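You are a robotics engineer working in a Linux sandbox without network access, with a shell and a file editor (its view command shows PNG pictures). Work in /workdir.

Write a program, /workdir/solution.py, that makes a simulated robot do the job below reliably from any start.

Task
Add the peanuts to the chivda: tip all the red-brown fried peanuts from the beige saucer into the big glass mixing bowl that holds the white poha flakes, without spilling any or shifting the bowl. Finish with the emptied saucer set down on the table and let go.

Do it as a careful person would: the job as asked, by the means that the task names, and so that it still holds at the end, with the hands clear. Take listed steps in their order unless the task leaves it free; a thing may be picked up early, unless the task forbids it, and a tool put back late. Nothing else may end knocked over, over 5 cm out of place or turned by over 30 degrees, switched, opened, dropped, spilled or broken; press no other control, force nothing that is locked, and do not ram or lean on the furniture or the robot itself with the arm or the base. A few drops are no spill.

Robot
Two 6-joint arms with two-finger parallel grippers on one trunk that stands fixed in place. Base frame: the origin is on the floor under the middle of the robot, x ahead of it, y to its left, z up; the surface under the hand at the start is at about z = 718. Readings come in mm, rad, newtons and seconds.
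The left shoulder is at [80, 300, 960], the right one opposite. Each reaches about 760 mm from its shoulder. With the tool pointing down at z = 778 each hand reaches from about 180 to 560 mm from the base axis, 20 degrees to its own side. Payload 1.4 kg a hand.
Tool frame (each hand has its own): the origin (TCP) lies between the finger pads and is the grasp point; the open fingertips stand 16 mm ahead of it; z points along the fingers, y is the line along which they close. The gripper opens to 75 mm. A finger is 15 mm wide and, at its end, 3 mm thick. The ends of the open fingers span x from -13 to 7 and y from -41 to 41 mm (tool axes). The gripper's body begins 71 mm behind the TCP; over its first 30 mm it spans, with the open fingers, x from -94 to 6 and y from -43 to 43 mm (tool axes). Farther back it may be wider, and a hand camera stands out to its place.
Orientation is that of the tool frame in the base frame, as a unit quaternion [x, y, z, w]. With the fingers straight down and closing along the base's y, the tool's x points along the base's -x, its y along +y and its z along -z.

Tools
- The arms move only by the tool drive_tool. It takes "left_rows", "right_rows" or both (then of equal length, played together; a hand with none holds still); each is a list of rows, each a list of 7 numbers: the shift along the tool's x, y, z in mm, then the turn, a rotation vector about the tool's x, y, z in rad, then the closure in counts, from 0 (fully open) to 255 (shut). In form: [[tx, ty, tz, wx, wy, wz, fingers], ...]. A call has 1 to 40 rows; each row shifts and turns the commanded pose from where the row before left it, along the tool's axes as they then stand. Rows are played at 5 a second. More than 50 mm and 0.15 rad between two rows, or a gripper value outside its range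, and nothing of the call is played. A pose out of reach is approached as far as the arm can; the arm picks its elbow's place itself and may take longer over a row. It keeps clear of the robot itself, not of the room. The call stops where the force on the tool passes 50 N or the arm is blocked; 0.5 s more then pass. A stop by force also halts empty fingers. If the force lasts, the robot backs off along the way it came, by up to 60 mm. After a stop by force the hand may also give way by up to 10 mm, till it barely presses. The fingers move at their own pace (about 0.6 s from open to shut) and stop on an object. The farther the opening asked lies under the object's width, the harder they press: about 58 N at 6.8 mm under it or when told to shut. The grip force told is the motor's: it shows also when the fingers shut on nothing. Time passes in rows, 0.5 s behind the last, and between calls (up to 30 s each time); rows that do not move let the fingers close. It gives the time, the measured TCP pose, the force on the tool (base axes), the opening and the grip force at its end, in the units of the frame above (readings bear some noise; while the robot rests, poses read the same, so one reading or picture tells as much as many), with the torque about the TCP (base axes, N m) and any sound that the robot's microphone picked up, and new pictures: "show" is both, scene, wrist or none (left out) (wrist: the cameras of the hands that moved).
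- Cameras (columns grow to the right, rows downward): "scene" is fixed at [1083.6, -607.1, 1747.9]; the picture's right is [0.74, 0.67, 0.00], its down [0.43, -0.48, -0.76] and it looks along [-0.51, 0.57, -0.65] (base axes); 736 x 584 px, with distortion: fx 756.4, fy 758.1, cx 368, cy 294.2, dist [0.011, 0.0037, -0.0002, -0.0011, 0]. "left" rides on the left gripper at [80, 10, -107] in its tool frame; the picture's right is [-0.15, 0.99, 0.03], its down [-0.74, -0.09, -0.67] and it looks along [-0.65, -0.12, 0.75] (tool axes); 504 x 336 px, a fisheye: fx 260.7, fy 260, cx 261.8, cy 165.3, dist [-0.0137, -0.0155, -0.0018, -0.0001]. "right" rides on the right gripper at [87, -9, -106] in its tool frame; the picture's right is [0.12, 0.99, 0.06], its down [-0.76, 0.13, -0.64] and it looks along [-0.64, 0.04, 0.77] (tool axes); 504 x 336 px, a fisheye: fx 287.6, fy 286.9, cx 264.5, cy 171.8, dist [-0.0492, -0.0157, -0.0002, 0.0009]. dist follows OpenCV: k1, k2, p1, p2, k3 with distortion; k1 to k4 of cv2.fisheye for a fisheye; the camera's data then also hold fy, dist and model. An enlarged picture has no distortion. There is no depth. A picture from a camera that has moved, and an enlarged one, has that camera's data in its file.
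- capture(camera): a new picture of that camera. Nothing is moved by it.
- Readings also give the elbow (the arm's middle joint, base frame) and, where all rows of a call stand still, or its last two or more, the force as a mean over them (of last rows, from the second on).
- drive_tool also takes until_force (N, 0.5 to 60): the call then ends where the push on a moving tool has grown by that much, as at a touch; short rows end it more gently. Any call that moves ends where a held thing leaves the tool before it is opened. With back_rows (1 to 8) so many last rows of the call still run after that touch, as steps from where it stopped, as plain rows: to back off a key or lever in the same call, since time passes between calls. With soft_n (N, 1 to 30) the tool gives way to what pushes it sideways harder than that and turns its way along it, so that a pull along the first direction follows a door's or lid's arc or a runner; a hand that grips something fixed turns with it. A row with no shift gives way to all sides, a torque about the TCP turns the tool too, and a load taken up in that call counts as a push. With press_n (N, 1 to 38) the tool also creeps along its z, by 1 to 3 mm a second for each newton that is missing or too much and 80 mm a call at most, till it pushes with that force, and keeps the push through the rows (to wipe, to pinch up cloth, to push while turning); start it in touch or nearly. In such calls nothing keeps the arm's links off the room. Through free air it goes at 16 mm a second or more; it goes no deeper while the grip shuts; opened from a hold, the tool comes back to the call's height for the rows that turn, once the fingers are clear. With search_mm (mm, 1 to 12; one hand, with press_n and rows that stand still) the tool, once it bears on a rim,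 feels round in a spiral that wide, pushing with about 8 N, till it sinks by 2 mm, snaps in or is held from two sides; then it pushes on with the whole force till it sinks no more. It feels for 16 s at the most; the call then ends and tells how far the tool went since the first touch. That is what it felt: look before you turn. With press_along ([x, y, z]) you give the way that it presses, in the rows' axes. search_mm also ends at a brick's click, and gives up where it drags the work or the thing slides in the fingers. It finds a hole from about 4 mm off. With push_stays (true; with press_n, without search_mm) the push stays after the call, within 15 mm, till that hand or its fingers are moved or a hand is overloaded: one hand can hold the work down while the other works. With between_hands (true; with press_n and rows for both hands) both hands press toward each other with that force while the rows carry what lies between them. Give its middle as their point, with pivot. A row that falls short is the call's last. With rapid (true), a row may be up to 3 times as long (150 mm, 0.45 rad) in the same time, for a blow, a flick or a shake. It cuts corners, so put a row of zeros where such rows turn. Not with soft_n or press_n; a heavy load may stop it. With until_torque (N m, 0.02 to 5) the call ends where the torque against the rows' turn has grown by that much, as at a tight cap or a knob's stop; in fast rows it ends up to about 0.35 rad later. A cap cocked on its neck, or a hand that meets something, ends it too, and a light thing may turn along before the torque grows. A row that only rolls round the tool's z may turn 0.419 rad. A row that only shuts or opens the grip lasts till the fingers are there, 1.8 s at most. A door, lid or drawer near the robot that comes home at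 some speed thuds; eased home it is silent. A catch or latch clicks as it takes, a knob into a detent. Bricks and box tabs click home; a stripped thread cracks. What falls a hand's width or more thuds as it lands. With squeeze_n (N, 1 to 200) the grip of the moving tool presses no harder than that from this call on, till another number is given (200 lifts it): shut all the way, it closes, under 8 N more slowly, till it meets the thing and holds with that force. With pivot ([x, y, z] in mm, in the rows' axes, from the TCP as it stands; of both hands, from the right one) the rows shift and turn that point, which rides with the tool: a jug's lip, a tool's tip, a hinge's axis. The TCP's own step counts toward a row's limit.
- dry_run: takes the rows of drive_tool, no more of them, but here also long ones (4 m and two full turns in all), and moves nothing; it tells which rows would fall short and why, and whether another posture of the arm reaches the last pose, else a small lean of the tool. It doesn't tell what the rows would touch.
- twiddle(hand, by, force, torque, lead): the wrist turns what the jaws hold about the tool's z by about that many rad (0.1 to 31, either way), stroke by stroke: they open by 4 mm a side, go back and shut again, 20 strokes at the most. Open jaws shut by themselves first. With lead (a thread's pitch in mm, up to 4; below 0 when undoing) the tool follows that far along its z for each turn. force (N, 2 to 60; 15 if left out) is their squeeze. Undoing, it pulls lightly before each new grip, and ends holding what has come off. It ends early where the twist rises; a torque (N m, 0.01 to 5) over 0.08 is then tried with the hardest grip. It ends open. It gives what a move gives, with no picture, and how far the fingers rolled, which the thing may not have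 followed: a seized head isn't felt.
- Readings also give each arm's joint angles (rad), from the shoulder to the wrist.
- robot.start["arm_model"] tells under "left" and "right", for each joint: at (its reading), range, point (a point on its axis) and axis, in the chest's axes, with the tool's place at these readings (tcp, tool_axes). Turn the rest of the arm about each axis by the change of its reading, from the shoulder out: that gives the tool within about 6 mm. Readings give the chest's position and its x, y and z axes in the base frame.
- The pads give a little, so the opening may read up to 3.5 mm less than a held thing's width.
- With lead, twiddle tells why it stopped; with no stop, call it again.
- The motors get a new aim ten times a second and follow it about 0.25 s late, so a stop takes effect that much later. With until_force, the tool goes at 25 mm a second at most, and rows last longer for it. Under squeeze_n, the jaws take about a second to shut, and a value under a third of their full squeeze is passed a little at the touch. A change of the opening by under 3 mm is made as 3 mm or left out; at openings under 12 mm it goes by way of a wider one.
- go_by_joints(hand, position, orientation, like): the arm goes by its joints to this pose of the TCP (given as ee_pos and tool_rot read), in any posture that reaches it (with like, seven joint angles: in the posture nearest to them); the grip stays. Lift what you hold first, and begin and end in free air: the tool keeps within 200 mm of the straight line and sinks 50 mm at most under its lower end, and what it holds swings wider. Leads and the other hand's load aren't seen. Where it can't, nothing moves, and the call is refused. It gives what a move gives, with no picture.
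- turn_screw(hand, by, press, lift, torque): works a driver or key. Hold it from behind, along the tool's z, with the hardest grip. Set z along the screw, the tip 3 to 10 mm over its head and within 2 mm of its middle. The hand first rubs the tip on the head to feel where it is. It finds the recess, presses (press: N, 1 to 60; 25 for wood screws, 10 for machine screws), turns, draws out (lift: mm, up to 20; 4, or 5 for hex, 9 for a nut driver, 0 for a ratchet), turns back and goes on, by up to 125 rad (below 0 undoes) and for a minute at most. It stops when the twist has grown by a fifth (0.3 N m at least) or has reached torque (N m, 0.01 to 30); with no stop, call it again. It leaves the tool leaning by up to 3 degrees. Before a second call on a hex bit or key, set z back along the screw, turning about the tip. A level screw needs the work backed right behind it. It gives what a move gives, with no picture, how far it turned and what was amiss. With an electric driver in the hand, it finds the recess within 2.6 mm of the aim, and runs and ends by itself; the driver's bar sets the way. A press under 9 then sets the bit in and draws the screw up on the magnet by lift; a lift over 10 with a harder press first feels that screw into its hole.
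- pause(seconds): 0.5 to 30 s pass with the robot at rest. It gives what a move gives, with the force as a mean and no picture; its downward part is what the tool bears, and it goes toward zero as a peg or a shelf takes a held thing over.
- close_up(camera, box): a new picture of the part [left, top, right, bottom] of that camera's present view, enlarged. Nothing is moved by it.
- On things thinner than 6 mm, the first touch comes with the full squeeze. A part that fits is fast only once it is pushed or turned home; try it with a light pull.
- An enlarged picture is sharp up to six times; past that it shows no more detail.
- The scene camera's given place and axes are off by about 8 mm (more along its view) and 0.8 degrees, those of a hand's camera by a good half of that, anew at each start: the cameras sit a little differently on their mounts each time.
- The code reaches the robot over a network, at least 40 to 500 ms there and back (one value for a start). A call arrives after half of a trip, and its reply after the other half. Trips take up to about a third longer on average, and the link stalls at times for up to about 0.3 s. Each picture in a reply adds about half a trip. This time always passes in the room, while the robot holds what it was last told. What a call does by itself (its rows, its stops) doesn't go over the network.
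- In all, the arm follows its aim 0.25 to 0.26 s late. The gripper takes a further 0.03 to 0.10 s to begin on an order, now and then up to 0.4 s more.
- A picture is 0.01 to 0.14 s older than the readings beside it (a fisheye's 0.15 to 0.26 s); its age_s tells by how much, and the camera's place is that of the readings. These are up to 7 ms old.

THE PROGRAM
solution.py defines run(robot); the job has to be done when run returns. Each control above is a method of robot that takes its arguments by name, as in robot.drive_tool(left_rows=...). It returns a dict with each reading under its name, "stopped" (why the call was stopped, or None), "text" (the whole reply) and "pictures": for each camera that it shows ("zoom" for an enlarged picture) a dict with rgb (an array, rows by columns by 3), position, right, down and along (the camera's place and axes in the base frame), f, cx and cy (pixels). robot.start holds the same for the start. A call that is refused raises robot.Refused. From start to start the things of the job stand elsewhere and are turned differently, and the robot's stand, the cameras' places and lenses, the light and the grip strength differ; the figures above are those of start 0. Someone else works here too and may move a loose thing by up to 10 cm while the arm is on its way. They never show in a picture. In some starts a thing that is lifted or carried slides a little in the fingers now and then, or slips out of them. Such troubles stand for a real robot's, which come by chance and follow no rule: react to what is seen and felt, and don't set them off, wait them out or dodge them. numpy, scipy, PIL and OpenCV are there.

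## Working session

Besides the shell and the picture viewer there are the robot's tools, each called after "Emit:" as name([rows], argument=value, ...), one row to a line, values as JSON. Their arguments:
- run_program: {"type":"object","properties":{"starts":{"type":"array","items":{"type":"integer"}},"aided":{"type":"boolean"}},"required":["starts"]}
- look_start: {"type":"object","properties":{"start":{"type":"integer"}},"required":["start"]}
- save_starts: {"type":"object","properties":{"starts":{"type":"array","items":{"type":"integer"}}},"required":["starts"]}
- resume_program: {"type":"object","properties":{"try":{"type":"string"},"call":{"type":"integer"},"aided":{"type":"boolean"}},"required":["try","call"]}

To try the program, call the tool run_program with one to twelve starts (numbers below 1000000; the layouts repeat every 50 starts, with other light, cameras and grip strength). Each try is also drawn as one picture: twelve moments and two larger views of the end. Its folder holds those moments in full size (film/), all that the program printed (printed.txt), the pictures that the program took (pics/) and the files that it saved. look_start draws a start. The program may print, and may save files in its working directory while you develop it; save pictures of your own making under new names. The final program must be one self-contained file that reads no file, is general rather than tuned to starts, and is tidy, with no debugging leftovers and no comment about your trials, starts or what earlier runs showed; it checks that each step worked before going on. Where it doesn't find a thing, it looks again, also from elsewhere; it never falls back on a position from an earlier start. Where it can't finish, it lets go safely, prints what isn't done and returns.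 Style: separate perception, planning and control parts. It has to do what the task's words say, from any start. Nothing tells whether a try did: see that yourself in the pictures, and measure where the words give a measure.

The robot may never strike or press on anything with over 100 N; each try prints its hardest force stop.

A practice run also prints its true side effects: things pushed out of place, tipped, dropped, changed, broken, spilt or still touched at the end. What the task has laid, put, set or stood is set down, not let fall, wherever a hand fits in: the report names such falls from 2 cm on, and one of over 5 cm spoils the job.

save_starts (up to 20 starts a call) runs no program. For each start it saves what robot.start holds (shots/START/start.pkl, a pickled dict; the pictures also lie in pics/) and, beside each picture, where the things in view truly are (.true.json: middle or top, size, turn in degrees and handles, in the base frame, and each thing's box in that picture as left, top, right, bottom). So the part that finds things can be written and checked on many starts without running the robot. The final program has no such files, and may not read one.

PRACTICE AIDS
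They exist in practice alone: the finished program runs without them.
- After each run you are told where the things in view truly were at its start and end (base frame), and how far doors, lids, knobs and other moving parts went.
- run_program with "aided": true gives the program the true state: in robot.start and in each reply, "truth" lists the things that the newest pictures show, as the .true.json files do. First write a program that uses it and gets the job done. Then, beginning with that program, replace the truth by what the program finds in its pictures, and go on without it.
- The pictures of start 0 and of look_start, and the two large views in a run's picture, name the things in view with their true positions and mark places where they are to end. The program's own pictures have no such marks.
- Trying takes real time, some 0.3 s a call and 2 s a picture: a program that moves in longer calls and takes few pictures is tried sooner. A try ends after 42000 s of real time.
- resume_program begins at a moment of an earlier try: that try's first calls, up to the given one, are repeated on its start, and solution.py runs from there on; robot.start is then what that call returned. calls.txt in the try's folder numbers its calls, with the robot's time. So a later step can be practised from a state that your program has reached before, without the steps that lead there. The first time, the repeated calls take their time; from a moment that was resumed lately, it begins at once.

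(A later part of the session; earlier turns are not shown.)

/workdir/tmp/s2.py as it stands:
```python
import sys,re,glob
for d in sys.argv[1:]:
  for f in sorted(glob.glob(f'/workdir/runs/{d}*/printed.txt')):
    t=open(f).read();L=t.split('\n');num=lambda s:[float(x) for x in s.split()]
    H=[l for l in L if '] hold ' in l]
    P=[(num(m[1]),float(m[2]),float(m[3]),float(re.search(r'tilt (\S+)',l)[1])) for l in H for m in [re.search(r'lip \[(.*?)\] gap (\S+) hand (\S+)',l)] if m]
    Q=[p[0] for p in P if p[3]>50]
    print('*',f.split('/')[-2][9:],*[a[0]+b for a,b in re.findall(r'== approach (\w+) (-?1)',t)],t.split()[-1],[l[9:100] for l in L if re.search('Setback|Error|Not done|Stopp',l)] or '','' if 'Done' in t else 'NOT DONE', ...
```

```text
truly, at the start (base frame, mm): saucer of fried peanuts middle [338.0, 55.0, 766.0], turned 27.0 degrees; glass mixing bowl middle [663.0, 97.0, 818.0], turned -153.0 degrees; saucer of chana dal middle [534.0, 378.0, 763.0], turned -136.0 degrees; spoon middle [538.0, -327.0, 760.0], turned 3.0 degrees; teaspoon middle [577.0, -402.0, 759.0], turned -1.0 degrees; flowered plate middle [625.0, -155.0, 764.0], turned -63.0 degrees; steel snack bowl middle [534.0, 548.0, 772.0], turned -126.0 degrees; napkin middle [578.0, -522.0, 754.0], its own corners [[481.0, -422.0, 753.0], [480.0, -428.0, 754.0], [488.0, -426.0, 755.0], [491.0, -424.0, 756.0]], 26% lying open; round wooden board middle [674.0, 110.0, 764.0], turned -91.0 degrees; salt cup middle [740.0, -330.0, 763.0], turned -67.0 degrees; chilli cup middle [745.0, -237.0, 763.0], turned -98.0 degrees; openwork place mat middle [695.0, 113.0, 753.0], turned -91.0 degrees; turmeric cup middle [723.0, -468.0, 763.0], turned -41.0 degrees; steel snack bowl middle [665.0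, 564.0, 772.0], turned -89.0 degrees; kitchen scale tare button middle [526.0, 658.0, 771.0], slid to -0.0 (shut 0.0, open 2.0); artificial fir tree middle [794.0, 264.0, 831.0], turned -91.0 degrees
truly, at the end (base frame, mm): saucer of fried peanuts middle [345.0, 47.0, 766.0], turned 24.0 degrees; glass mixing bowl middle [663.0, 97.0, 818.0], turned -153.0 degrees; saucer of chana dal middle [534.0, 378.0, 763.0], turned -136.0 degrees; spoon middle [538.0, -327.0, 760.0], turned 3.0 degrees; steel snack bowl middle [534.0, 548.0, 772.0], turned -126.0 degrees; teaspoon middle [577.0, -402.0, 759.0], turned -1.0 degrees
truly, parts that move: kitchen scale tare button slides from 0 (shut) to 2 (open) mm: -0 at the start, -0 to -0 on the way, -0 at the end
                                                                                                                                                                                                                                                                                                                                                                                                                                                                                                                                                                                                                                                                                                                                                                                                                                                                                                                                                                                                                                                                                                                                                                                                                                                                                                                                                                                                                                                                                                                                                                                                                                                                                    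                                                                                                                                                                                                                                                                                                                                                                                                                                                                                                                                                                                                                                                                                                                                                                                                                                                                                                      end 150.0

start 326: the program ran to its end; ended at 166 s after 85 calls; force stops 0; side effects: spilled 1 ml, and the words allow no drop; picture: runs/082_start326/film.png
truly, at the start (base frame, mm): saucer of fried peanuts middle [391.0, -52.0, 828.0], turned 135.0 degrees; glass mixing bowl middle [757.0, 130.0, 884.0], turned -22.0 degrees; saucer of chana dal middle [563.0, 430.0, 825.0], turned -109.0 degrees; spoon middle [641.0, -329.0, 823.0], turned 41.0 degrees; teaspoon middle [681.0, -405.0, 821.0], turned 13.0 degrees; steel snack bowl middle [556.0, 603.0, 835.0], turned -121.0 degrees; flowered plate middle [711.0, -141.0, 825.0], turned -56.0 degrees; round wooden board middle [727.0, 146.0, 827.0], turned -84.0 degrees; openwork place mat middle [749.0, 152.0, 814.0], turned -84.0 degrees; steel snack bowl middle [676.0, 571.0, 835.0], turned -64.0 degrees; napkin middle [710.0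, -535.0, 815.0], its own corners [[594.0, -442.0, 814.0], [595.0, -449.0, 815.0], [602.0, -446.0, 816.0], [605.0, -443.0, 817.0]], 26% lying open; kitchen scale tare button middle [499.0, 705.0, 833.0], slid to -0.0 (shut 0.0, open 2.0); artificial fir tree middle [834.0, 324.0, 899.0], turned -84.0 degrees
truly, at the end (base frame, mm): saucer of fried peanuts middle [393.0, -53.0, 828.0], turned 132.0 degrees; glass mixing bowl middle [757.0, 130.0, 884.0], turned -22.0 degrees; saucer of chana dal middle [563.0, 430.0, 825.0], turned -109.0 degrees; spoon middle [641.0, -329.0, 823.0], turned 41.0 degrees
truly, parts that move: kitchen scale tare button slides from 0 (shut) to 2 (open) mm: -0 at the start, -0 to -0 on the way, -0 at the end
                                                                                                                                                                                                                                                                                                                                                                                                                                                                                                                                                                                                                                                                                                                                                                                                                                                                                                                                                                                                                                                                                                                                                                                                                                                                                                                                                                                                                                                                                                                                                                                                                                                                                                       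                                                                                                                                                                                                                                                                                                                                                                                                                                                                                                                                                                                                                                                                                                                                                                                                                                                                                   end 165.7
```

```bash
cd /workdir && python3 tmp/s2.py 082 | cut -c1-330
```

```text
* 235 r1 180.5   A 0.0 0.0 seat 4.4 4.4 4.8 5.0 4.2 | b 4 4 -7 -10 -10 -10 -14 -14 -14 -16 -16 -14 -18 
* 237 l-1 167.7   A 0.0 0.0 seat 4.4 5.1 4.6 4.4 | b 3 3 -8 -8 -12 -12 -8 -8 -8 -9 -9 -10 -10 
* 307 r1 157.2   A 0.0 0.0 seat 4.5 4.2 | b 2 2 2 2 2 0 -0 -0 -0 -0 -0 -2 0 
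* 31 l-1 189.8   A 0.0 0.0 seat 5.0 5.0 5.6 4.6 4.6 | b 3 3 3 0 0 0 -1 -1 -1 -1 -1 -1 -3 
* 314 l-1 190.9   A 0.0 0.0 seat 5.7 4.7 5.6 4.9 4.9 4.7 4.8 | b 9 9 5 5 5 6 6 6 6 6 6 0 -4 
* 320 r1 159.2   A 0.0 0.0 seat 5.2 4.4 4.8 4.1 | b 6 6 7 11 7 2 1 1 2 2 2 -2 -4 
* 321 l-1 151.6   A 0.0 0.0 seat 3.9 | b -1 -1 -1 -1 -1 -1 -1 -1 -0 -4 -3 -3 0 
* 322 l-1 152.2   A 0.0 0.0 seat 4.3 | b 3 3 1 1 1 5 7 7 7 7 3 2 4 
* 323 l-1 150.4   A 0.0 0.0 seat 5.8 5.1 4.5 | b 7 4 8 7 6 6 3 3 3 3 2 2 2 
* 324 l1 150.7   A 0.0 0.0 seat 5.1 5.1 5.9 4.6 | b 6 6 5 5 5 5 4 4 4 3 4 4 7 
* 325 r1 150.0   A 0.0 0.0 seat 4.8 5.5 4.2 | b 2 2 2 2 1 -1 -2 0 -2 -4 -4 -4 -4 
* 326 l1 165.7   A 0.0 0.0 seat 5.2 4.9 5.5 4.3 | b 8 8 6 7 7 7 7 7 7 7 7 7 7 
```

```bash
cd /workdir && ls && wc -l src/*.py && cat src/d_plan.py
```

```text
build.sh
dev
pics
runs
shots
solution.py
src
src_066
src_070
src_081
start0
tmp
  188 src/a_head.py
  318 src/b_see.py
  144 src/c_belief.py
  260 src/d_plan.py
   88 src/e_control.py
  386 src/f_job.py
 1384 total
# ======================================================================================
# Planning
# ======================================================================================

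WALL = 45 * DEG     # slope of the saucer's wall
WALL_LENGTH = 0.45  # from its edge to its foot, in radii
LEEWAY = 27.5       # how far short of that foot the TCP stays, so that the fingertips do not jam a peanut
PAD = 6.0           # how far the middle of the pads lies beside the TCP, away from the camera
INSET = 2.2         # how far the middle of the wall lies inside the traced edge
NEAR = 30.0         # how far back from the grip the fingers are lined up with the wall
LIFT = 20.0         # how high over its place the saucer is held to be looked at
HOVER = (55.0, 35.0)                                # how far back and up from the grip the approach begins
CAMERA = np.array([83.0, 0.0, -106.0])              # about where a hand's camera sits, in the tool frame
FREE_SIGHT = unit(np.array([-0.47, 0.0, 0.88]))     # and where it looks past the fingers

# The tipping motion: tilt of the saucer, height of its lip over the bowl's rim, how far the lip stays
# short of the bowl's middle along the pouring direction, and how much it matters that it is there.
TILTS = np.arange(0, 150, 10) * DEG
LIP_HEIGHT = np.interp(TILTS / DEG, [0, 20, 40, 60, 90, 120, 140], [64, 42, 24, 12, 6, 12, 24])
LIP_BACK = np.interp(TILTS / DEG, [0, 20, 40, 60, 140], [-30, -10, 10, 16, 2])
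LIP_WEIGHT = np.interp(TILTS / DEG, [0, 20, 50], [0.02, 0.1, 1.0])

# To the fingers the wall is a ring of flats: their number, the opening (mm) on the middle of one,
# and how much wider that is toward the corner, where the squeeze bears on a wedge.
FLATS, FLAT_OPENING = 16, 3.85
WEDGE = np.array([0, 1.5, 3, 5, 7.5, 11.25]) * DEG, [0, 0.1, 0.5, 1.2, 1.55, 1.7]

Hold = namedtuple("Hold", "side centre rot")           # the saucer's pose in the tool frame
Pour = namedtuple("Pour", "cost directions shorts lips")
Grip = namedtuple("Grip", "cost heading")


def usual_hold(side, radius):
    """The saucer pinched by its wall, with the camera to the left (side 1) or right (side -1).

    The saucer's frame lies in the middle of its rim, with x away from the fingers and z up.
    """
    z = np.array([np.cos(WALL), 0, -np.sin(WALL)])
    x = np.array([0.0, side, 0])
    rot = np.array([x, np.cross(z, x), z])
    return Hold(side, rot @ [radius, 0, 0] - [PAD, side * INSET, WALL_LENGTH * radius - LEEWAY], rot)


def tool_pose(hold, centre, rot):
    """The tool pose that puts a held saucer at this centre and rotation."""
    tool = rot @ hold.rot.T
    return centre - tool @ hold.centre, tool


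def backed_off(pose, back, rise=0.0):
    return pose[0] - back * pose[1][..., 2] + rise * UP, pose[1]


def bowl_gap(points, bowl):
    """Distance of points from the bowl's wall and from the board under it."""
    flat = np.stack([norm((points - bowl.centre)[..., :2]) - bowl.radius, points[..., 2] - bowl.centre[2]], -1)
    wall = segment_gap(flat, np.zeros(2), np.array([-0.2, -0.8]) * bowl.radius)
    return np.minimum(wall - BEAD * bowl.radius, flat[..., 1] + bowl.radius)


def shortfall(value, wanted, scale):
    return (np.maximum(wanted - value, 0) / scale) ** 2


def strain(chain, q):
    """Cost of postures near the joints' limits or near a stretched elbow."""
    return shortfall(chain.margin(q), 0.18, 0.04) + shortfall(q[..., 2] - chain.KINK, 0.5, 0.25)


def fit_joints(chain, poses, point=np.zeros(3)):
    """Joints for tool poses. Where these lie past a joint's limit, a point of the tool frame keeps its place best."""
    def errors(q, position, rot):
        reached, turned = chain.pose(q)
        return np.r_[reached - position + (turned - rot) @ point, 80 * rotvec_of(turned @ rot.T)]

    bounds = chain.low + 0.03, chain.high - 0.03
    exact = chain.solve(poses)
    q = np.clip(exact, *bounds)
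    for i in np.ndindex(q.shape[:-1]):
        if np.any(q[i] != exact[i]):
            q[i] = least_squares(errors, q[i], bounds=bounds, args=(poses[0][i], poses[1][i]), ftol=1e-4).x
    return q


def pour_poses(side, radius, bowl, stage, direction, short, lip):
    """Saucer poses (centre, rotation) at stages of the tipping, which may lie between those of TILTS.

    It pours along direction, displaced by short, over the point of its rim that is lip away from the fingers.
    """
    tilt, height, back = (np.interp(stage, np.arange(len(TILTS)), table) for table in (TILTS, LIP_HEIGHT, LIP_BACK))
    tipped = about(2, direction) @ about(1, tilt)
    aim = bowl.centre + short + height[..., None] * UP - back[..., None] * heading(direction)
    return aim - radius * tipped[..., 0], tipped @ about(2, side * (lip - np.pi))


def cheapest_path(costs, axes):
    """Cheapest run through a grid of costs for each stage, where a step costs its squared length on the axes."""
    totals = [costs[0]]
    for cost in costs[1:]:
        total = totals[-1]
        for i, axis in enumerate(axes):
            total = np.moveaxis((np.moveaxis(total, i, -1)[..., None, :] + (axis[:, None] - axis) ** 2).min(-1), -1, i)
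        totals.append(total + cost)
    path, steps = [], 0
    for total in totals[::-1]:
        path.insert(0, np.unravel_index(np.argmin(total + steps), total.shape))
        steps = sum((grid - grid[path[0]]) ** 2 for grid in np.meshgrid(*axes, indexing="ij"))
    return totals[-1].min(), np.array(path)


def plan_pour(chain, hold, radius, bowl):
    """The best way to tip the saucer sideways over the bowl, with the hand clear of it and on its near side."""
    outward = bearing(bowl.centre - chain.base)
    directions = outward + hold.side * np.arange(48, 180, 8) * DEG
    shorts = np.array([0.0, 8, 16, 24, 33, 44, 56, 70, 90])
    lips = np.arange(76, 175, 8) * DEG
    stage, direction, short, lip = np.ix_(np.arange(len(TILTS)), directions, shorts, lips)
    centre, rot = pour_poses(hold.side, radius, bowl, stage, direction, -short[..., None] * heading(outward), lip)
    tool = tool_pose(hold, centre, rot)
    balls = placed(tool, HAND_BALLS[:, :3])
    hand_gap = (bowl_gap(balls, bowl) - HAND_BALLS[:, 3]).min(-1)
    saucer_gap = bowl_gap(placed((centre, rot[..., :1, :, :]), saucer_shell(radius)), bowl).min(-1)
    sideways = abs((balls - bowl.centre) @ heading(outward + np.pi / 2)).max(-1)
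    costs = (strain(chain, chain.solve(tool)) + shortfall(hand_gap, 30, 6) + shortfall(saucer_gap, 18, 4)
             + LIP_WEIGHT[stage] * (short / 14) ** 2 + shortfall(-sideways, -110, 35)
             + shortfall(lip, 100 * DEG, 40 * DEG))
    cost, path = cheapest_path(costs, [directions / (22 * DEG), shorts / 28, lips / (22 * DEG)])
    return Pour(cost, directions[path[:, 0]], -shorts[path[:, 1], None] * heading(outward), lips[path[:, 2]])


def pour_path(pour, hold, radius, bowl, stages):
    """Tool poses at the given stages of a planned pour."""
    def at(values):
        return np.interp(stages, np.arange(len(TILTS)), gaussian_filter1d(values, 0.6, mode="nearest"))

    short = np.stack([at(column) for column in pour.shorts.T], -1)
    return tool_pose(hold, *pour_poses(hold.side, radius, bowl, stages, at(pour.directions), short, at(pour.lips)))


def trunk_gap(chain, q):
    """Distance of the hand from its own upper arm and from the beam that carries the arms."""
    balls = placed(chain.pose(q), HAND_BALLS[:, :3])
    beam = norm(np.maximum(abs(balls - [30, 0, chain.base[2] - 110]) - [100, abs(chain.base[1]) + 100, 45], 0))
    links = chain.links(q)
    own = segment_gap(balls, links[..., :1, :] - 40 * UP, links[..., 1:2, :]) - 45
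    return (np.minimum(beam, own) - HAND_BALLS[:, 3]).min(-1)


def headroom(chain, q, table, bowl):
    """How far the hand is above the low things on the table, the bowl and the tall things behind that."""
    balls = placed(chain.pose(q), HAND_BALLS[:, :3])
    offset = balls - bowl.centre
    tops = table + 40 + ramp(norm(offset[..., :2]), bowl.radius + 110, bowl.radius + 50) * (bowl.centre[2] - table - 30)
    tops = np.maximum(tops, table + 230 * ramp(offset @ heading(bearing(bowl.centre - chain.base)), -110, -30))
    return (balls[..., 2] - HAND_BALLS[:, 3] - tops).min(-1)


def grip_costs(chain, hold, saucer, headings):
    """How ill it suits the arm to pinch the saucer's wall from each of these headings."""
    swing = hold.side * wrap(headings - bearing(saucer.centre - chain.base))
    grip = tool_pose(hold, saucer.centre, about(2, headings))
    costs = ((swing - 15 * DEG) / (40 * DEG)) ** 2
    for back, rise in ((0, 0), (NEAR, 0), HOVER, (0, 80)):
        q = chain.solve(backed_off(grip, back, rise))
        costs = costs + strain(chain, q) + shortfall(trunk_gap(chain, q), 50, 10)
    return costs


def plan_grip(chain, hold, saucer):
    """The best heading from which to pinch the saucer's wall."""
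    headings = bearing(saucer.centre - chain.base) + hold.side * np.arange(-40, 135, 5) * DEG
    costs = grip_costs(chain, hold, saucer, headings)
    return Grip(costs.min(), headings[costs.argmin()])


def choose_flat(chain, hold, saucer, flat):
    """The heading of this flat of the wall, or of one next to it where that suits the arm much better."""
    steps = np.array([0, -1, 1])
    headings = flat + steps * 2 * np.pi / FLATS
    return headings[np.argmin(grip_costs(chain, hold, saucer, headings) + 1.5 * abs(steps))]


def plan_seat(angles, openings):
    """From the openings felt at angles round the rim: how far round from the last the pads would lie flat (0: there)."""
    def wedge(offset):
        return np.interp(abs(wrap(offset * FLATS)) / FLATS, *WEDGE)

    steps = np.linspace(-np.pi, np.pi, 60, endpoint=False) / FLATS
    step, bias, slop, angle = np.ix_(steps, np.linspace(-0.9, 0.9, 19), np.linspace(-1.5, 1.5, 7) * DEG, angles - angles[-1])
    excess = wedge(angle + slop - step)
    fits = np.exp(-0.5 * ((FLAT_OPENING + bias + excess - openings) / 0.18) ** 2) + 0.01
    odds = fits[..., -1:] * fits[..., :-1].mean(2, keepdims=True).prod(3, keepdims=True) * np.exp(-0.5 * (bias / 0.3) ** 2)
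    best = steps[np.argmin(np.minimum(wedge(steps[:, None] - steps), 0.8) @ odds.sum((1, 2, 3)))]
    there = np.sum(odds * excess[..., -1:]) < 0.3 * odds.sum() or abs(best) < DEG
    return 0.0 if there else best


def plan_look(chain, target, table, bowl, roll=0.0):
    """Joints at which the hand's camera looks down at a point, past the fingers."""
    lean, distance = (a.ravel() for a in np.meshgrid(np.arange(110, 215, 5) * DEG, np.arange(230, 500, 20)))
    rot = about(2, bearing(target - chain.base)) @ about(1, lean) @ about(2, roll)
    sight = rot @ FREE_SIGHT
    q = chain.solve((target - rot @ CAMERA - distance[:, None] * sight, rot))
    cost = (strain(chain, q) + shortfall(trunk_gap(chain, q), 70, 10) + shortfall(headroom(chain, q, table, bowl), 65, 8)
            + ((distance - 250) / 100) ** 2 + shortfall(-sight[:, 2], 0.9, 0.15))
    return q[cost.argmin()]


def plan_travel(chain, start, end, table, bowl):
    """A joint path for the empty hand, arched as far as needed to clear what stands on the table."""
    t = np.linspace(0, 1, 30)[:, None]
    position, rot = chain.pose(start + t * (end - start))
    arches = np.array([0.0, 25, 50, 80, 120])
    paths = chain.solve((position + arches[:, None, None] * np.sin(np.pi * t) * UP, rot))
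    paths = np.clip(paths, chain.low, chain.high)
    costs = shortfall(headroom(chain, paths, table, bowl), 45, 15) + shortfall(trunk_gap(chain, paths), 50, 10)
    return paths[np.argmin(costs.sum(1) + arches / 10)]


def rest_posture(yaw):
    """Folded up, with the hand high and pointing down."""
    return np.array([yaw, -0.1, 1.45, 1.3, 0.0, 0.0])


def plan_parking(chain, targets, other_base, camera):
    """A rest posture that leaves the other arm its way to the targets and the fixed camera its view."""
    yaws = np.arange(-20, 85, 10) * DEG
    q = np.array([rest_posture(chain.outward * yaw) for yaw in yaws])
    points = np.concatenate([chain.links(q)[:, 1:], placed(chain.pose(q), HAND_BALLS[[0, -1], :3])], 1)
    cost = (yaws / (60 * DEG)) ** 2
    for target in targets:
        cost += shortfall(segment_gap(points[..., :2], other_base[:2], target[:2]).min(1), 300, 25)
        cost += shortfall(segment_gap(points, camera, target).min(1), 170, 60)
    return q[cost.argmin()]


def plan_carry(chain, hold, start, end):
    """Tool poses that take the level saucer between two poses, moving sideways only at the greater height."""
    t = np.linspace(0, 1, 40)
    first, last = start[0] - chain.base, end[0] - chain.base
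    rising = last[2] > first[2]
    upward = np.sin(np.pi / 2 * ramp(t, 0, 0.5)) if rising else 1 - np.sin(np.pi / 2 * ramp(t, 1, 0.5))
    onward = (1 - np.cos(np.pi * (ramp(t, 0.1, 1) if rising else ramp(t, 0, 0.9)))) / 2
    reach = norm(first[:2]) + onward * (norm(last[:2]) - norm(first[:2]))
    centre = reach[:, None] * heading(bearing(first) + onward * wrap(bearing(last) - bearing(first)))
    centre[:, 2] = first[2] + upward * (last[2] - first[2])
    return tool_pose(hold, chain.base + centre, turn(onward[:, None] * rotvec_of(end[1] @ start[1].T)) @ start[1])


def choose_hand(chains, saucer, bowl):
    """(cost, hand, side) of the best way to do the job with any of these arms."""
    options = []
    for hand, chain in chains.items():
        for side in (1, -1):
            hold = usual_hold(side, saucer.radius)
            cost = plan_grip(chain, hold, saucer).cost + plan_pour(chain, hold, saucer.radius, bowl).cost
            options.append((cost, hand, side))
    return min(options)
```

```bash
cd /workdir && cat src/f_job.py
```

```text
# ======================================================================================
# The job
# ======================================================================================

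ATTEMPTS, POURS, REGRIPS, PINCHES = 9, 3, 2, 7
AJAR = 15.0                     # the opening for going over the saucer's edge and along its wall
WALL_OPENING = (1.5, 8.0)       # what the opening reads with that wall, and nothing else, between the pads
FIRST_TOUCH, SQUEEZE = 6.0, 32.0    # N; a harder or more sudden squeeze jolts the peanuts out
SLIDE_LIMIT = 7.0               # how far the saucer may slide out before it is taken anew
STRAY_LIMIT = 50.0              # how far from its place a fallen saucer may be left
PEANUT_AREA = 10.0              # mm2; a small part of one peanut
AIMING_STAGES, POURING_STAGES = (2, 4, 4), (6, 7.5, 9, 10.5, 12, 14)

# By about how much the saucer shifts and turns in the tool frame, as it is gripped and as it is carried.
GRIP_DOUBT = np.array([3, 2.5, 5, 2.5 * DEG, 4 * DEG, 5 * DEG])
SLIDE_DOUBT = np.array([2, 0.7, 4, 2 * DEG, 8 * DEG, 3 * DEG])

Tipping = namedtuple("Tipping", "plan bowl stage")


class Impasse(Exception):
    """Trying again would only do harm."""


class Job:
    def __init__(self, robot):
        self.robot = robot
        self.arms = {hand: Arm(robot, hand) for hand in HANDS}
        self.arm, self.side = self.arms[HANDS[0]], 1
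        self.hold = None        # the saucer's pose in the fingers, while it is held
        self.tipping = None     # the pour under way, while it is over the bowl
        self.emptied, self.dropped, self.pours, self.regrips = False, False, 0, 0
        self.forget_places()

    def forget_places(self):
        self.belief = Belief({hand: arm.chain for hand, arm in self.arms.items()})
        self.home = None        # the saucer's pose where it stood on the table

    @property
    def chain(self):
        return self.belief.chain(self.arm.hand)

    @property
    def tool(self):
        return self.chain.pose(self.arm.joints)

    @property
    def saucer(self):
        return self.belief.circle(SAUCER)

    @property
    def bowl(self):
        return self.belief.circle(BOWL)

    @property
    def planned_hold(self):
        return usual_hold(self.side, self.saucer.radius)

    @property
    def held(self):
        """The pose of the saucer in the hand, in the base frame."""
        position, rot = self.tool
        return position + rot @ self.hold.centre, rot @ self.hold.rot

    @property
    def astray(self):
        """Whether the saucer has fallen and come down away from its place."""
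        return self.dropped and self.home is not None and norm(self.saucer.centre - self.home[0]) > STRAY_LIMIT

    # ---- Looking ----

    def shoot(self, camera):
        """A new shot, in which what the robot hides is masked."""
        raw = View(self.robot.capture(camera=camera)["pictures"][camera])
        shot = Shot(camera, raw, self.arm.joints)
        if camera != "scene" and self.arm.asked_opening == FULL_OPENING:
            self.belief.calibrate(shot, self.arm.opening)
        view = without_fingers(self.belief.view(shot), self.tool, self.arm.opening)
        if camera == "scene":
            for hand, arm in self.arms.items():
                view = without_arm(view, self.belief.chain(hand), arm.joints)
        return shot._replace(view=view.seen_from(raw.position, raw.rot))

    def sees(self, kind, shot):
        if self.hold:
            view = self.belief.view(shot).without(placed(self.held, saucer_shell(1.04 * self.saucer.radius)))
            shot = shot._replace(view=view.seen_from(shot.view.position, shot.view.rot))
        return self.belief.locate(kind, shot)

    def finds_both(self, camera):
        shot = self.shoot(camera)
        for kind in (BOWL, SAUCER):
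            self.sees(kind, shot)
        return self.belief.known == {BOWL, SAUCER}

    def check_hold(self, doubt=SLIDE_DOUBT):
        """Makes sure that the saucer is still in the fingers, and measures how it lies there."""
        if self.arm.opening < WALL_OPENING[0]:
            raise Setback("the saucer has left the fingers")
        shot = self.shoot(self.arm.hand)
        self.hold = trace_held(self.belief.view(shot), self.tool, self.hold, self.saucer.radius, doubt)
        self.arm.load_point = self.hold.centre - 0.22 * self.saucer.radius * self.hold.rot[:, 2]
        return shot

    def check_apart(self):
        if norm((self.saucer.centre - self.bowl.centre)[:2]) < self.saucer.radius + self.bowl.radius:
            raise Impasse("the saucer lies in or against the bowl")

    def check_empty(self, view, rim):
        self.emptied = peanut_area(view, rim) < PEANUT_AREA
        if not self.emptied:
            raise Setback("peanuts are left in the saucer")

    # ---- Moving ----

    def move(self, path, pace, **how):
        before = self.arm.joints
        self.arm.follow(path, pace, **how)
        self.belief.arm_moved(self.arm.hand, self.arm.joints - before)

    def move_straight(self, pose, pace, **how):
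        self.move(fit_joints(self.chain, straight(self.tool, pose)), pace, **how)

    def travel(self, joints):
        """Takes the empty hand up from the table and on to a posture."""
        table, bowl = self.belief.table(), self.bowl
        rise = min(70 - headroom(self.chain, self.arm.joints, table, bowl), 120)
        if rise > 30:
            self.move_straight(backed_off(self.tool, 0, rise), STEADY)
        if abs(joints - self.arm.joints).max() > 2 * DEG:
            self.move(plan_travel(self.chain, self.arm.joints, joints, table, bowl), BRISK)

    def look_at(self, target, roll=0.0):
        self.travel(plan_look(self.chain, target, self.belief.table(), self.bowl, roll))

    def park(self):
        other = next(arm for arm in self.arms.values() if arm is not self.arm)
        camera = np.array(self.robot.start["pictures"]["scene"]["position"], float)
        self.travel(plan_parking(self.chain, [self.saucer.centre, self.bowl.centre], other.chain.base, camera))

    def carry(self, pose):
        self.move(fit_joints(self.chain, plan_carry(self.chain, self.hold, self.held, pose), self.hold.centre), STEADY)

    def tip_to(self, goal, pace, arch=0.0):
        plan, bowl, stage = self.tipping
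        t = np.linspace(0, 1, 25)
        poses = pour_path(plan, self.hold, self.saucer.radius, bowl, stage + t * (goal - stage))
        poses = backed_off(poses, 0, arch * np.sin(np.pi * t)[:, None])
        lip = self.hold.centre + self.hold.rot @ heading(self.side * (np.pi - plan.lips[int(goal)])) * self.saucer.radius
        self.move(fit_joints(self.chain, poses, lip), pace)
        self.tipping = Tipping(plan, bowl, goal)

    # ---- Steps ----

    def survey(self):
        """Finds both vessels: with the fixed camera, then with the arms out of its way, then with the hands' cameras."""
        if self.finds_both("scene"):
            return
        for yaw in (10 * DEG, 70 * DEG):
            for self.arm in self.arms.values():
                self.travel(rest_posture(self.arm.chain.outward * yaw))
            if self.finds_both("scene"):
                return
        for self.arm in self.arms.values():
            chain = self.arm.chain
            for yaw, distance in ((70, 400), (35, 400), (0, 550), (-25, 550), (-45, 400)):
                spot = chain.base + distance * heading(chain.outward * yaw * DEG)
                self.look_at(np.r_[spot[:2], self.belief.table() + 100])
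                if self.finds_both(self.arm.hand):
                    return
            self.travel(rest_posture(chain.outward * 70 * DEG))
        missing = " and the ".join(sorted({BOWL, SAUCER} - self.belief.known))
        self.forget_places()
        raise Setback(f"the {missing} could not be found")

    def inspect(self, kind):
        """Measures a vessel from close by. Gives the shot that shows it."""
        for roll in (0.0, 50 * DEG, -50 * DEG):
            self.look_at(self.belief.circle(kind).centre, roll)
            shot = self.shoot(self.arm.hand)
            if self.sees(kind, shot):
                return shot
            self.sees(kind, self.shoot("scene"))
        self.park()
        self.forget_places()
        raise Setback(f"the hand's camera does not show the {kind} where it was seen")

    def prepare(self):
        """Picks the hand for the job, parks the other, and measures the vessels."""
        self.survey()
        self.check_apart()
        _, hand, _ = choose_hand({hand: self.belief.chain(hand) for hand in HANDS}, self.saucer, self.bowl)
        self.arm = self.arms[HANDS[1 - HANDS.index(hand)]]
        self.park()
        self.arm = self.arms[hand]
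        self.finds_both("scene")
        for kind in (BOWL, SAUCER):
            self.inspect(kind)
        self.check_apart()
        _, _, self.side = choose_hand({hand: self.chain}, self.saucer, self.bowl)

    def approach(self):
        """Brings the fingers over the saucer's edge, by sight. Gives the heading of the grip."""
        direction = plan_grip(self.chain, self.planned_hold, self.saucer).heading
        self.arm.grip(AJAR)
        self.travel(fit_joints(self.chain, backed_off(self.grip_pose(direction), HOVER[0], HOVER[1] + 40)))
        self.steer(direction, *HOVER, tolerance=8.0)
        self.steer(direction, NEAR)
        return direction

    def steer(self, direction, back=0.0, rise=0.0, tolerance=2.0):
        """Takes the hand to a place back and up from the grip, and corrects it by what its camera shows."""
        for _ in range(3):
            self.move_straight(backed_off(self.grip_pose(direction), back, rise), STEADY if rise else SLOW)
            if not self.sees(SAUCER, self.shoot(self.arm.hand)):
                raise Setback("the saucer was lost from sight on the way to it")
            miss = norm(backed_off(self.grip_pose(direction), back, rise)[0] - self.tool[0])
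            if miss > 5 * tolerance:
                raise Setback("the saucer is no longer where it was")
            if miss < tolerance:
                return

    def grip_pose(self, direction):
        return tool_pose(self.planned_hold, self.saucer.centre, about(2, direction))

    def pinch(self, direction):
        self.steer(direction)
        self.arm.grip(0.0, squeeze_n=FIRST_TOUCH)
        self.arm.grip(0.0, squeeze_n=SQUEEZE)
        self.belief.touched(SAUCER)
        if not WALL_OPENING[0] < self.arm.opening < WALL_OPENING[1]:
            raise Setback(f"the fingers closed to {self.arm.opening:.1f} mm, which is not the saucer's wall")

    def seat(self, direction):
        """Pinches the wall at places along the rim till the pads lie flat on it. Gives the heading of that grip."""
        def angles():
            pads = placed(self.chain.pose(np.array(postures)), np.array([[-PAD, 0, 0]]))[:, 0]
            return bearing(self.saucer.centre - pads)

        postures, openings = [], []
        while True:
            self.pinch(direction)
            postures.append(self.arm.joints)
            openings.append(self.arm.opening)
            step = plan_seat(angles(), openings)
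            if not step or len(openings) == PINCHES:
                return direction
            self.arm.grip(AJAR)
            self.sees(SAUCER, self.shoot(self.arm.hand))
            direction = choose_flat(self.chain, self.planned_hold, self.saucer, angles()[-1] + step)

    def pick_up(self):
        """Pinches the saucer's wall, takes up its weight and lifts it clear of the table."""
        direction = self.seat(self.approach())
        self.hold, centre, rot = self.planned_hold, self.saucer.centre, about(2, direction)
        if not self.emptied:
            self.home = centre, rot
        self.check_hold(GRIP_DOUBT)
        first_hold = self.hold
        self.move_straight(backed_off(self.tool, 0, 4), SLOW, load=1.0, free=False)
        self.move_straight(tool_pose(self.hold, centre + LIFT * UP, rot), SLOW)
        self.check_hold()
        slid = self.hold.centre[2] - first_hold.centre[2]
        if slid > SLIDE_LIMIT and self.regrips < REGRIPS:
            self.regrips += 1
            self.put_back()
            raise Setback(f"the saucer slid by {slid:.0f} mm in the fingers")

    def line_up(self):
        """Takes the saucer over the bowl and tips it so far that nothing rolls out yet, keeping an eye on the bowl."""
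        plan = plan_pour(self.chain, self.hold, self.saucer.radius, self.bowl)
        position, rot = pour_path(plan, self.hold, self.saucer.radius, self.bowl, np.zeros(()))
        self.carry((position + rot @ self.hold.centre, rot @ self.hold.rot))
        self.tipping, seen = Tipping(plan, self.bowl, 0), False
        for stage in AIMING_STAGES:
            shot = self.check_hold()
            seen |= self.sees(BOWL, shot) or self.sees(BOWL, self.shoot("scene"))
            if norm(self.bowl.centre - self.tipping.bowl.centre) > 15:
                raise Setback("the bowl is no longer where it was")
            self.tipping = self.tipping._replace(bowl=self.bowl)
            self.tip_to(stage, STEADY)
        if not seen:
            self.put_back()
            raise Setback("the bowl was not seen under the saucer")

    def pour(self):
        """Tips the saucer out, levels it and looks into it."""
        self.line_up()
        for stage in POURING_STAGES:
            self.check_hold()
            self.tip_to(stage, SLOW)
        self.arm.wait(1.5)
        self.emptied, self.pours = True, self.pours + 1
        self.level()
        view = self.belief.view(self.check_hold())
        if self.pours < POURS:
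            centre, rot = self.held
            self.check_empty(view, Circle(centre, rot[:, 2], self.saucer.radius))

    def level(self):
        if self.tipping and self.tipping.stage:
            self.tip_to(0, BRISK if self.emptied else STEADY, arch=20.0)
        self.tipping = None

    def put_back(self):
        """Sets the saucer down where it stood."""
        self.level()
        centre, rot = self.home
        self.carry((centre + LIFT * UP, rot))
        self.check_hold()
        self.move_straight(tool_pose(self.hold, centre, rot), SLOW, free=False)
        self.move_straight(tool_pose(self.hold, centre - 1.5 * UP, rot), SLOW, load=0.0, free=False)
        self.let_go()

    def let_go(self):
        """Opens the fingers a little and draws them back along themselves."""
        if self.hold:
            self.belief.released(SAUCER, self.held[0])
        self.hold = self.tipping = None
        self.arm.grip(AJAR)
        self.move_straight(backed_off(self.tool, HOVER[0]), SLOW, load=0.0)
        self.move_straight(backed_off(self.tool, 0, 50), STEADY)
        self.arm.grip(FULL_OPENING)

    def check_result(self):
        """Makes sure that the saucer stands on the table and is empty."""
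        if not self.belief.known:
            self.survey()
        view = self.belief.view(self.inspect(SAUCER))
        self.check_apart()
        self.check_empty(view, self.saucer)

    def recover(self):
        """Leaves the saucer level in the hand, or else the hand open and clear of it."""
        if self.hold and self.arm.opening > WALL_OPENING[0]:
            self.level()
        elif self.arm.asked_opening < FULL_OPENING:
            self.dropped |= self.hold is not None
            self.let_go()

    def attempt(self):
        """Does what is left of the job."""
        self.recover()
        if not self.emptied:
            if not self.hold:
                self.prepare()
                self.pick_up()
            self.pour()
        if self.hold:
            self.put_back()
        self.check_result()
        if self.astray:
            self.pick_up()
            self.put_back()
            self.check_result()
        self.park()

    def give_up(self):
        self.recover()
        if self.hold:
            self.put_back()
        self.park()


def succeeds(robot, action, attempts):
    for _ in range(attempts):
        try:
            action()
            return True
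        except (Setback, robot.Refused) as trouble:
            print("Setback:", trouble)
        except Impasse as trouble:
            print("Stopping:", trouble)
            break
    return False


def run(robot):
    job = Job(robot)
    if succeeds(robot, job.attempt, ATTEMPTS):
        print("Done: the saucer was tipped out over the bowl and stands empty on the table.")
    else:
        succeeds(robot, job.give_up, 3)
        print("Not done:", "the saucer is not seen on the table." if job.emptied else "the peanuts are not all in the bowl.")
    if job.dropped:
        print("The saucer slipped out of the fingers on the way; peanuts may have been spilt.")
```

```bash
cd /workdir && cat src/a_head.py src/e_control.py
```

```text
"""Tips the peanuts from the beige saucer into the glass bowl and sets the saucer down again.

Perception traces the rims of both vessels and fuses them into one belief, which also calibrates
the arm and the cameras. Planning picks a hand, a grip on the saucer's wall and a tipping motion.
Control plays these motions on the soft joints. The job at the end ties the parts together.
Lengths are in mm and angles in rad; a pose is a pair (position, rotation matrix).
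"""
from collections import namedtuple
from copy import copy

import cv2
import numpy as np
from scipy import fft
from scipy.ndimage import gaussian_filter, gaussian_filter1d, map_coordinates, maximum_filter
from scipy.optimize import least_squares
from scipy.spatial.transform import Rotation

# ======================================================================================
# Geometry
# ======================================================================================

DEG = np.pi / 180
UP = np.array([0.0, 0.0, 1.0])

# Balls (x, y, z, radius) in the tool frame that cover the fingers, gripper, wrist and camera.
HAND_BALLS = np.array([
    [-3, 0, 8, 11], [-12, 0, -18, 20], [-16, 0, -48, 26], [-48, 0, -55, 24], [-78, 0, -70, 22],
    [-6, 34, -84, 17], [-6, -34, -84, 17], [-82, 34, -84, 17], [-82, -34, -84, 17], [-6, 0, -84, 17],
    [-44, 30, -84, 20], [-44, -30, -84, 20], [-44, 0, -125, 34], [-44, 0, -166, 45],
    [20, 0, -130, 10], [55, 0, -123, 10], [92, 0, -116, 26]], float)

Circle = namedtuple("Circle", "centre normal radius")


def norm(v):
    return np.linalg.norm(v, axis=-1)


def unit(v):
    return v / np.maximum(norm(v), 1e-12)[..., None]


def wrap(angle):
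    return (angle + np.pi) % (2 * np.pi) - np.pi


def heading(angle):
    return np.stack([np.cos(angle), np.sin(angle), np.zeros_like(angle)], -1)


def bearing(v):
    return np.arctan2(v[..., 1], v[..., 0])


def turn(rotvec):
    return Rotation.from_rotvec(rotvec).as_matrix()


def rotvec_of(matrix):
    return Rotation.from_matrix(matrix).as_rotvec()


def about(axis, angle):
    """Rotation matrices about the coordinate axis 0, 1 or 2."""
    i, j = (axis + 1) % 3, (axis + 2) % 3
    m = np.zeros(np.shape(angle) + (3, 3))
    m[..., axis, axis] = 1
    m[..., i, i] = m[..., j, j] = np.cos(angle)
    m[..., j, i] = np.sin(angle)
    m[..., i, j] = -m[..., j, i]
    return m


def turn_onto(a, b):
    """The least rotation that takes the unit vector a to b."""
    axis = np.cross(a, b)
    return turn(unit(axis) * np.arctan2(norm(axis), a @ b))


def plane_axes(normal):
    first = unit(np.cross(normal, np.eye(3)[np.argmin(abs(normal))]))
    return first, np.cross(normal, first)


def circle_points(circle, count=120):
    a, b = plane_axes(circle.normal)
    t = np.arange(count)[:, None] * 2 * np.pi / count
    return circle.centre + circle.radius * (np.cos(t) * a + np.sin(t) * b)


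def placed(pose, points):
    """Points given in the frame of a pose (or of many poses), in the base frame."""
    return pose[0][..., None, :] + points @ np.swapaxes(pose[1], -1, -2)


def segment_gap(points, a, b):
    """Distance of points from the line segment between a and b."""
    along = np.sum((points - a) * (b - a), -1) / np.sum((b - a) ** 2, -1)
    return norm(points - a - np.clip(along, 0, 1)[..., None] * (b - a))


def straight(start, end, count=20):
    """Poses along the straight way between two poses."""
    t = np.linspace(0, 1, count)[:, None]
    return start[0] + t * (end[0] - start[0]), turn(t * rotvec_of(end[1] @ start[1].T)) @ start[1]


def ramp(value, low, high):
    return np.clip((value - low) / (high - low), 0, 1)


def kalman(x, cov, terms, news, noise):
    """A state and its covariance after a linear measurement that differs by news from what was expected."""
    gain = cov @ terms.T @ np.linalg.inv(terms @ cov @ terms.T + np.eye(len(news)) * np.square(noise))
    rest = np.eye(len(x)) - gain @ terms
    return x + gain @ news, rest @ cov @ rest.T + gain * np.square(noise) @ gain.T


class Chain:
    """Kinematics of one arm. Its joints are: yaw, shoulder, elbow, wrist pitch, wrist bend, roll."""

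    SHOULDER, UPPER, FORE, KINK, NECK = 20.0, 264.0, 252.25, 0.2402, 74.0
    HAND = np.array([44.0, 0.0, 166.3])
    MOVING = [0, 1, 3, 4, 5, 6]

    def __init__(self, name, start):
        model = start["arm_model"][name]
        self.outward = 1 if name == "left" else -1
        self.base = np.add(start["chest position"], [*model["point"][0][:2], model["point"][1][2]])
        self.zero, self.tilt = np.zeros(6), np.eye(3)
        ends = np.array([self.joints(q) for q in np.transpose(model["range"])])
        self.low, self.high = ends.min(0) + 0.07, ends.max(0) - 0.07
        self.low[2] = self.KINK + 0.15

    def corrected(self, zero, shift, tilt):
        """This arm with errors of its joints' zeros and of its foot's place."""
        chain = copy(self)
        chain.zero, chain.base, chain.tilt = zero, self.base + shift, turn([*tilt, 0])
        return chain

    def joints(self, reading):
        s = -self.outward
        return (np.array(reading, float)[self.MOVING] - [0, 0, 0, 0, np.pi / 2, 0]) * [s, 1, 1, 1, s, s]

    def links(self, q):
        """Shoulder, elbow, end of the forearm and middle of the wrist."""
        q = q + self.zero
        out = heading(q[..., 0])
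        points = [self.SHOULDER * out]
        for length, lean in ((self.UPPER, q[..., 1]), (self.FORE, q[..., 1] + q[..., 2] - self.KINK),
                             (self.NECK, q[..., 1:4].sum(-1))):
            points.append(points[-1] + length * (np.sin(lean)[..., None] * out + np.cos(lean)[..., None] * UP))
        return self.base + np.stack(points, -2) @ self.tilt.T

    def pose(self, q):
        a = q + self.zero
        rot = (self.tilt @ about(2, a[..., 0]) @ about(1, a[..., 1:4].sum(-1))
               @ about(0, a[..., 4]) @ about(2, a[..., 5]))
        return self.links(q)[..., 3, :] + rot @ self.HAND, rot

    def solve(self, pose):
        """Joints for a pose. Beyond the reach the elbow comes out past its limit."""
        wrist = (pose[0] - pose[1] @ self.HAND - self.base) @ self.tilt
        yaw = bearing(wrist)
        m = about(2, -yaw) @ self.tilt.T @ pose[1]
        lean = wrap(np.arctan2(m[..., 0, 2], m[..., 2, 2]) - np.pi / 2) + np.pi / 2
        out = norm(wrist[..., :2]) - self.SHOULDER - self.NECK * np.sin(lean)
        rise = wrist[..., 2] - self.NECK * np.cos(lean)
        cos = (out ** 2 + rise ** 2 - self.UPPER ** 2 - self.FORE ** 2) / (2 * self.UPPER * self.FORE)
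        fold = np.arccos(np.clip(cos, -1, 1)) - np.maximum(cos - 1, 0)
        shoulder = np.arctan2(out, rise) - np.arctan2(self.FORE * np.sin(fold), self.UPPER + self.FORE * np.cos(fold))
        elbow = fold + self.KINK
        bend, roll = -np.arcsin(np.clip(m[..., 1, 2], -1, 1)), np.arctan2(m[..., 1, 0], m[..., 1, 1])
        return np.stack([yaw, shoulder, elbow, lean - shoulder - elbow, bend, roll], -1) - self.zero

    def margin(self, q):
        """How far the tightest joint is from its limit."""
        return np.minimum(q - self.low, self.high - q).min(-1)

    def levers(self, q, point):
        """Torque (N m) on each joint from a weight of 1 N at a point of the tool frame."""
        def height(q):
            position, rot = self.pose(q)
            return (position + rot @ point)[..., 2]

        return height(q)[..., None] - height(q[..., None, :] + np.eye(6) / 1000)


# ======================================================================================
# Control
# ======================================================================================

FULL_OPENING = 75.0
ROWS_A_SECOND, ROWS_A_CALL, ROW_SHIFT, ROW_TURN = 5, 40, 48.0, 0.145

Pace = namedtuple("Pace", "speed spin")     # mm/s and rad/s at the most
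BRISK, STEADY, SLOW = Pace(200.0, 0.68), Pace(110.0, 0.4), Pace(35.0, 0.2)


class Setback(Exception):
    """A step did not work; the message says what was seen or felt."""


class Arm:
    """Plays joint paths on one arm. It aims ahead by the lag that friction and a load cause, and learns that lag."""

    FRICTION = np.array([0.18, 0.48, 0.33, 0.4, 0.35, 0.25]) * DEG
    STIFFNESS = np.array([80.0, 80, 80, 14, 14, 14])     # N m/rad

    def __init__(self, robot, hand):
        self.robot, self.hand, self.chain = robot, hand, Chain(hand, robot.start)
        self.joints, self.opening = self.state(robot.start)
        self.aim, self.sense, self.asked_opening = self.joints, np.zeros(6), FULL_OPENING
        self.load, self.load_point = 0.0, np.zeros(3)
        # What is learnt: each joint's lag beyond the usual friction, and the weight (N) of a full load.
        self.model = np.r_[np.zeros(6), 2.4]
        self.cov = np.diag(np.r_[[0.3 * DEG] * 6, 0.6] ** 2)

    def state(self, reply):
        return self.chain.joints(reply[self.hand + "_joint angles"]), reply[self.hand + "_opening"]

    def lag_terms(self, q):
        sag = self.load * self.chain.levers(q, self.load_point) / self.STIFFNESS
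        return np.column_stack([np.eye(6), -sag])

    def lag(self, q):
        return self.sense * self.FRICTION + self.lag_terms(q) @ self.model

    def learn(self):
        news = self.aim - self.joints - self.lag(self.joints)
        self.cov += np.diag(np.r_[[0.1 * DEG] * 6, 0.12 * self.load] ** 2)
        self.model, self.cov = kalman(self.model, self.cov, self.lag_terms(self.joints), news, 0.2 * DEG)

    def rows_to(self, aim, opening):
        """Rows that take the commanded pose on to these joints."""
        start, end = self.chain.pose(self.aim), self.chain.pose(aim)
        shift, twist = (end[0] - start[0]) @ start[1], rotvec_of(start[1].T @ end[1])
        count = int(max(norm(shift) / ROW_SHIFT, norm(twist) / ROW_TURN)) + 1
        self.aim, self.asked_opening = aim, opening
        closure = 255 * (1 - opening / FULL_OPENING)
        return [np.r_[shift @ turn(i * twist / count) / count, twist / count, closure].tolist() for i in range(count)]

    def play(self, rows, **options):
        for first in range(0, len(rows), ROWS_A_CALL):
            reply = self.robot.drive_tool(**{self.hand + "_rows": rows[first:first + ROWS_A_CALL]}, **options)
            self.joints, self.opening = self.state(reply)
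            if reply["stopped"]:
                self.aim, self.sense = self.joints, np.zeros(6)
                self.cov[:6, :6] += np.eye(6) * DEG ** 2
                raise Setback(f"the {self.hand} arm was stopped: {reply['stopped']}")

    def follow(self, path, pace, load=None, free=True):
        """Eases along a joint path from where the arm is, while its share of the load changes to the given one."""
        path = path + np.linspace(1, 0, len(path))[:, None] * (self.joints - path[0])
        position, rot = self.chain.pose(path)
        turns = np.maximum(norm(rotvec_of(rot[1:] @ np.swapaxes(rot[:-1], 1, 2))), abs(np.diff(path, axis=0)).max(1) / 1.5)
        times = np.r_[0, np.cumsum(np.maximum(norm(np.diff(position, axis=0)) / pace.speed, turns / pace.spin) + 1e-6)]
        load_from, load_to = self.load, self.load if load is None else load
        count = 3 + int(ROWS_A_SECOND * np.pi / 2 * max(times[-1], abs(load_to - load_from)))
        rows, last = [], self.joints
        for share in (1 - np.cos(np.pi * np.arange(1, count + 1) / count)) / 2:
            q = np.array([np.interp(share * times[-1], times, column) for column in path.T])
            self.sense = np.clip(self.sense + (q - last) / (0.06 * DEG), -1, 1)
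            self.load, last = load_from + share * (load_to - load_from), q
            rows += self.rows_to(np.clip(q + self.lag(q), self.chain.low, self.chain.high), self.asked_opening)
        self.play(rows + self.rows_to(self.aim, self.asked_opening))
        if free:
            self.learn()

    def grip(self, opening, **options):
        self.play(2 * self.rows_to(self.aim, opening), **options)

    def wait(self, seconds):
        self.joints, self.opening = self.state(self.robot.pause(seconds=seconds))
```

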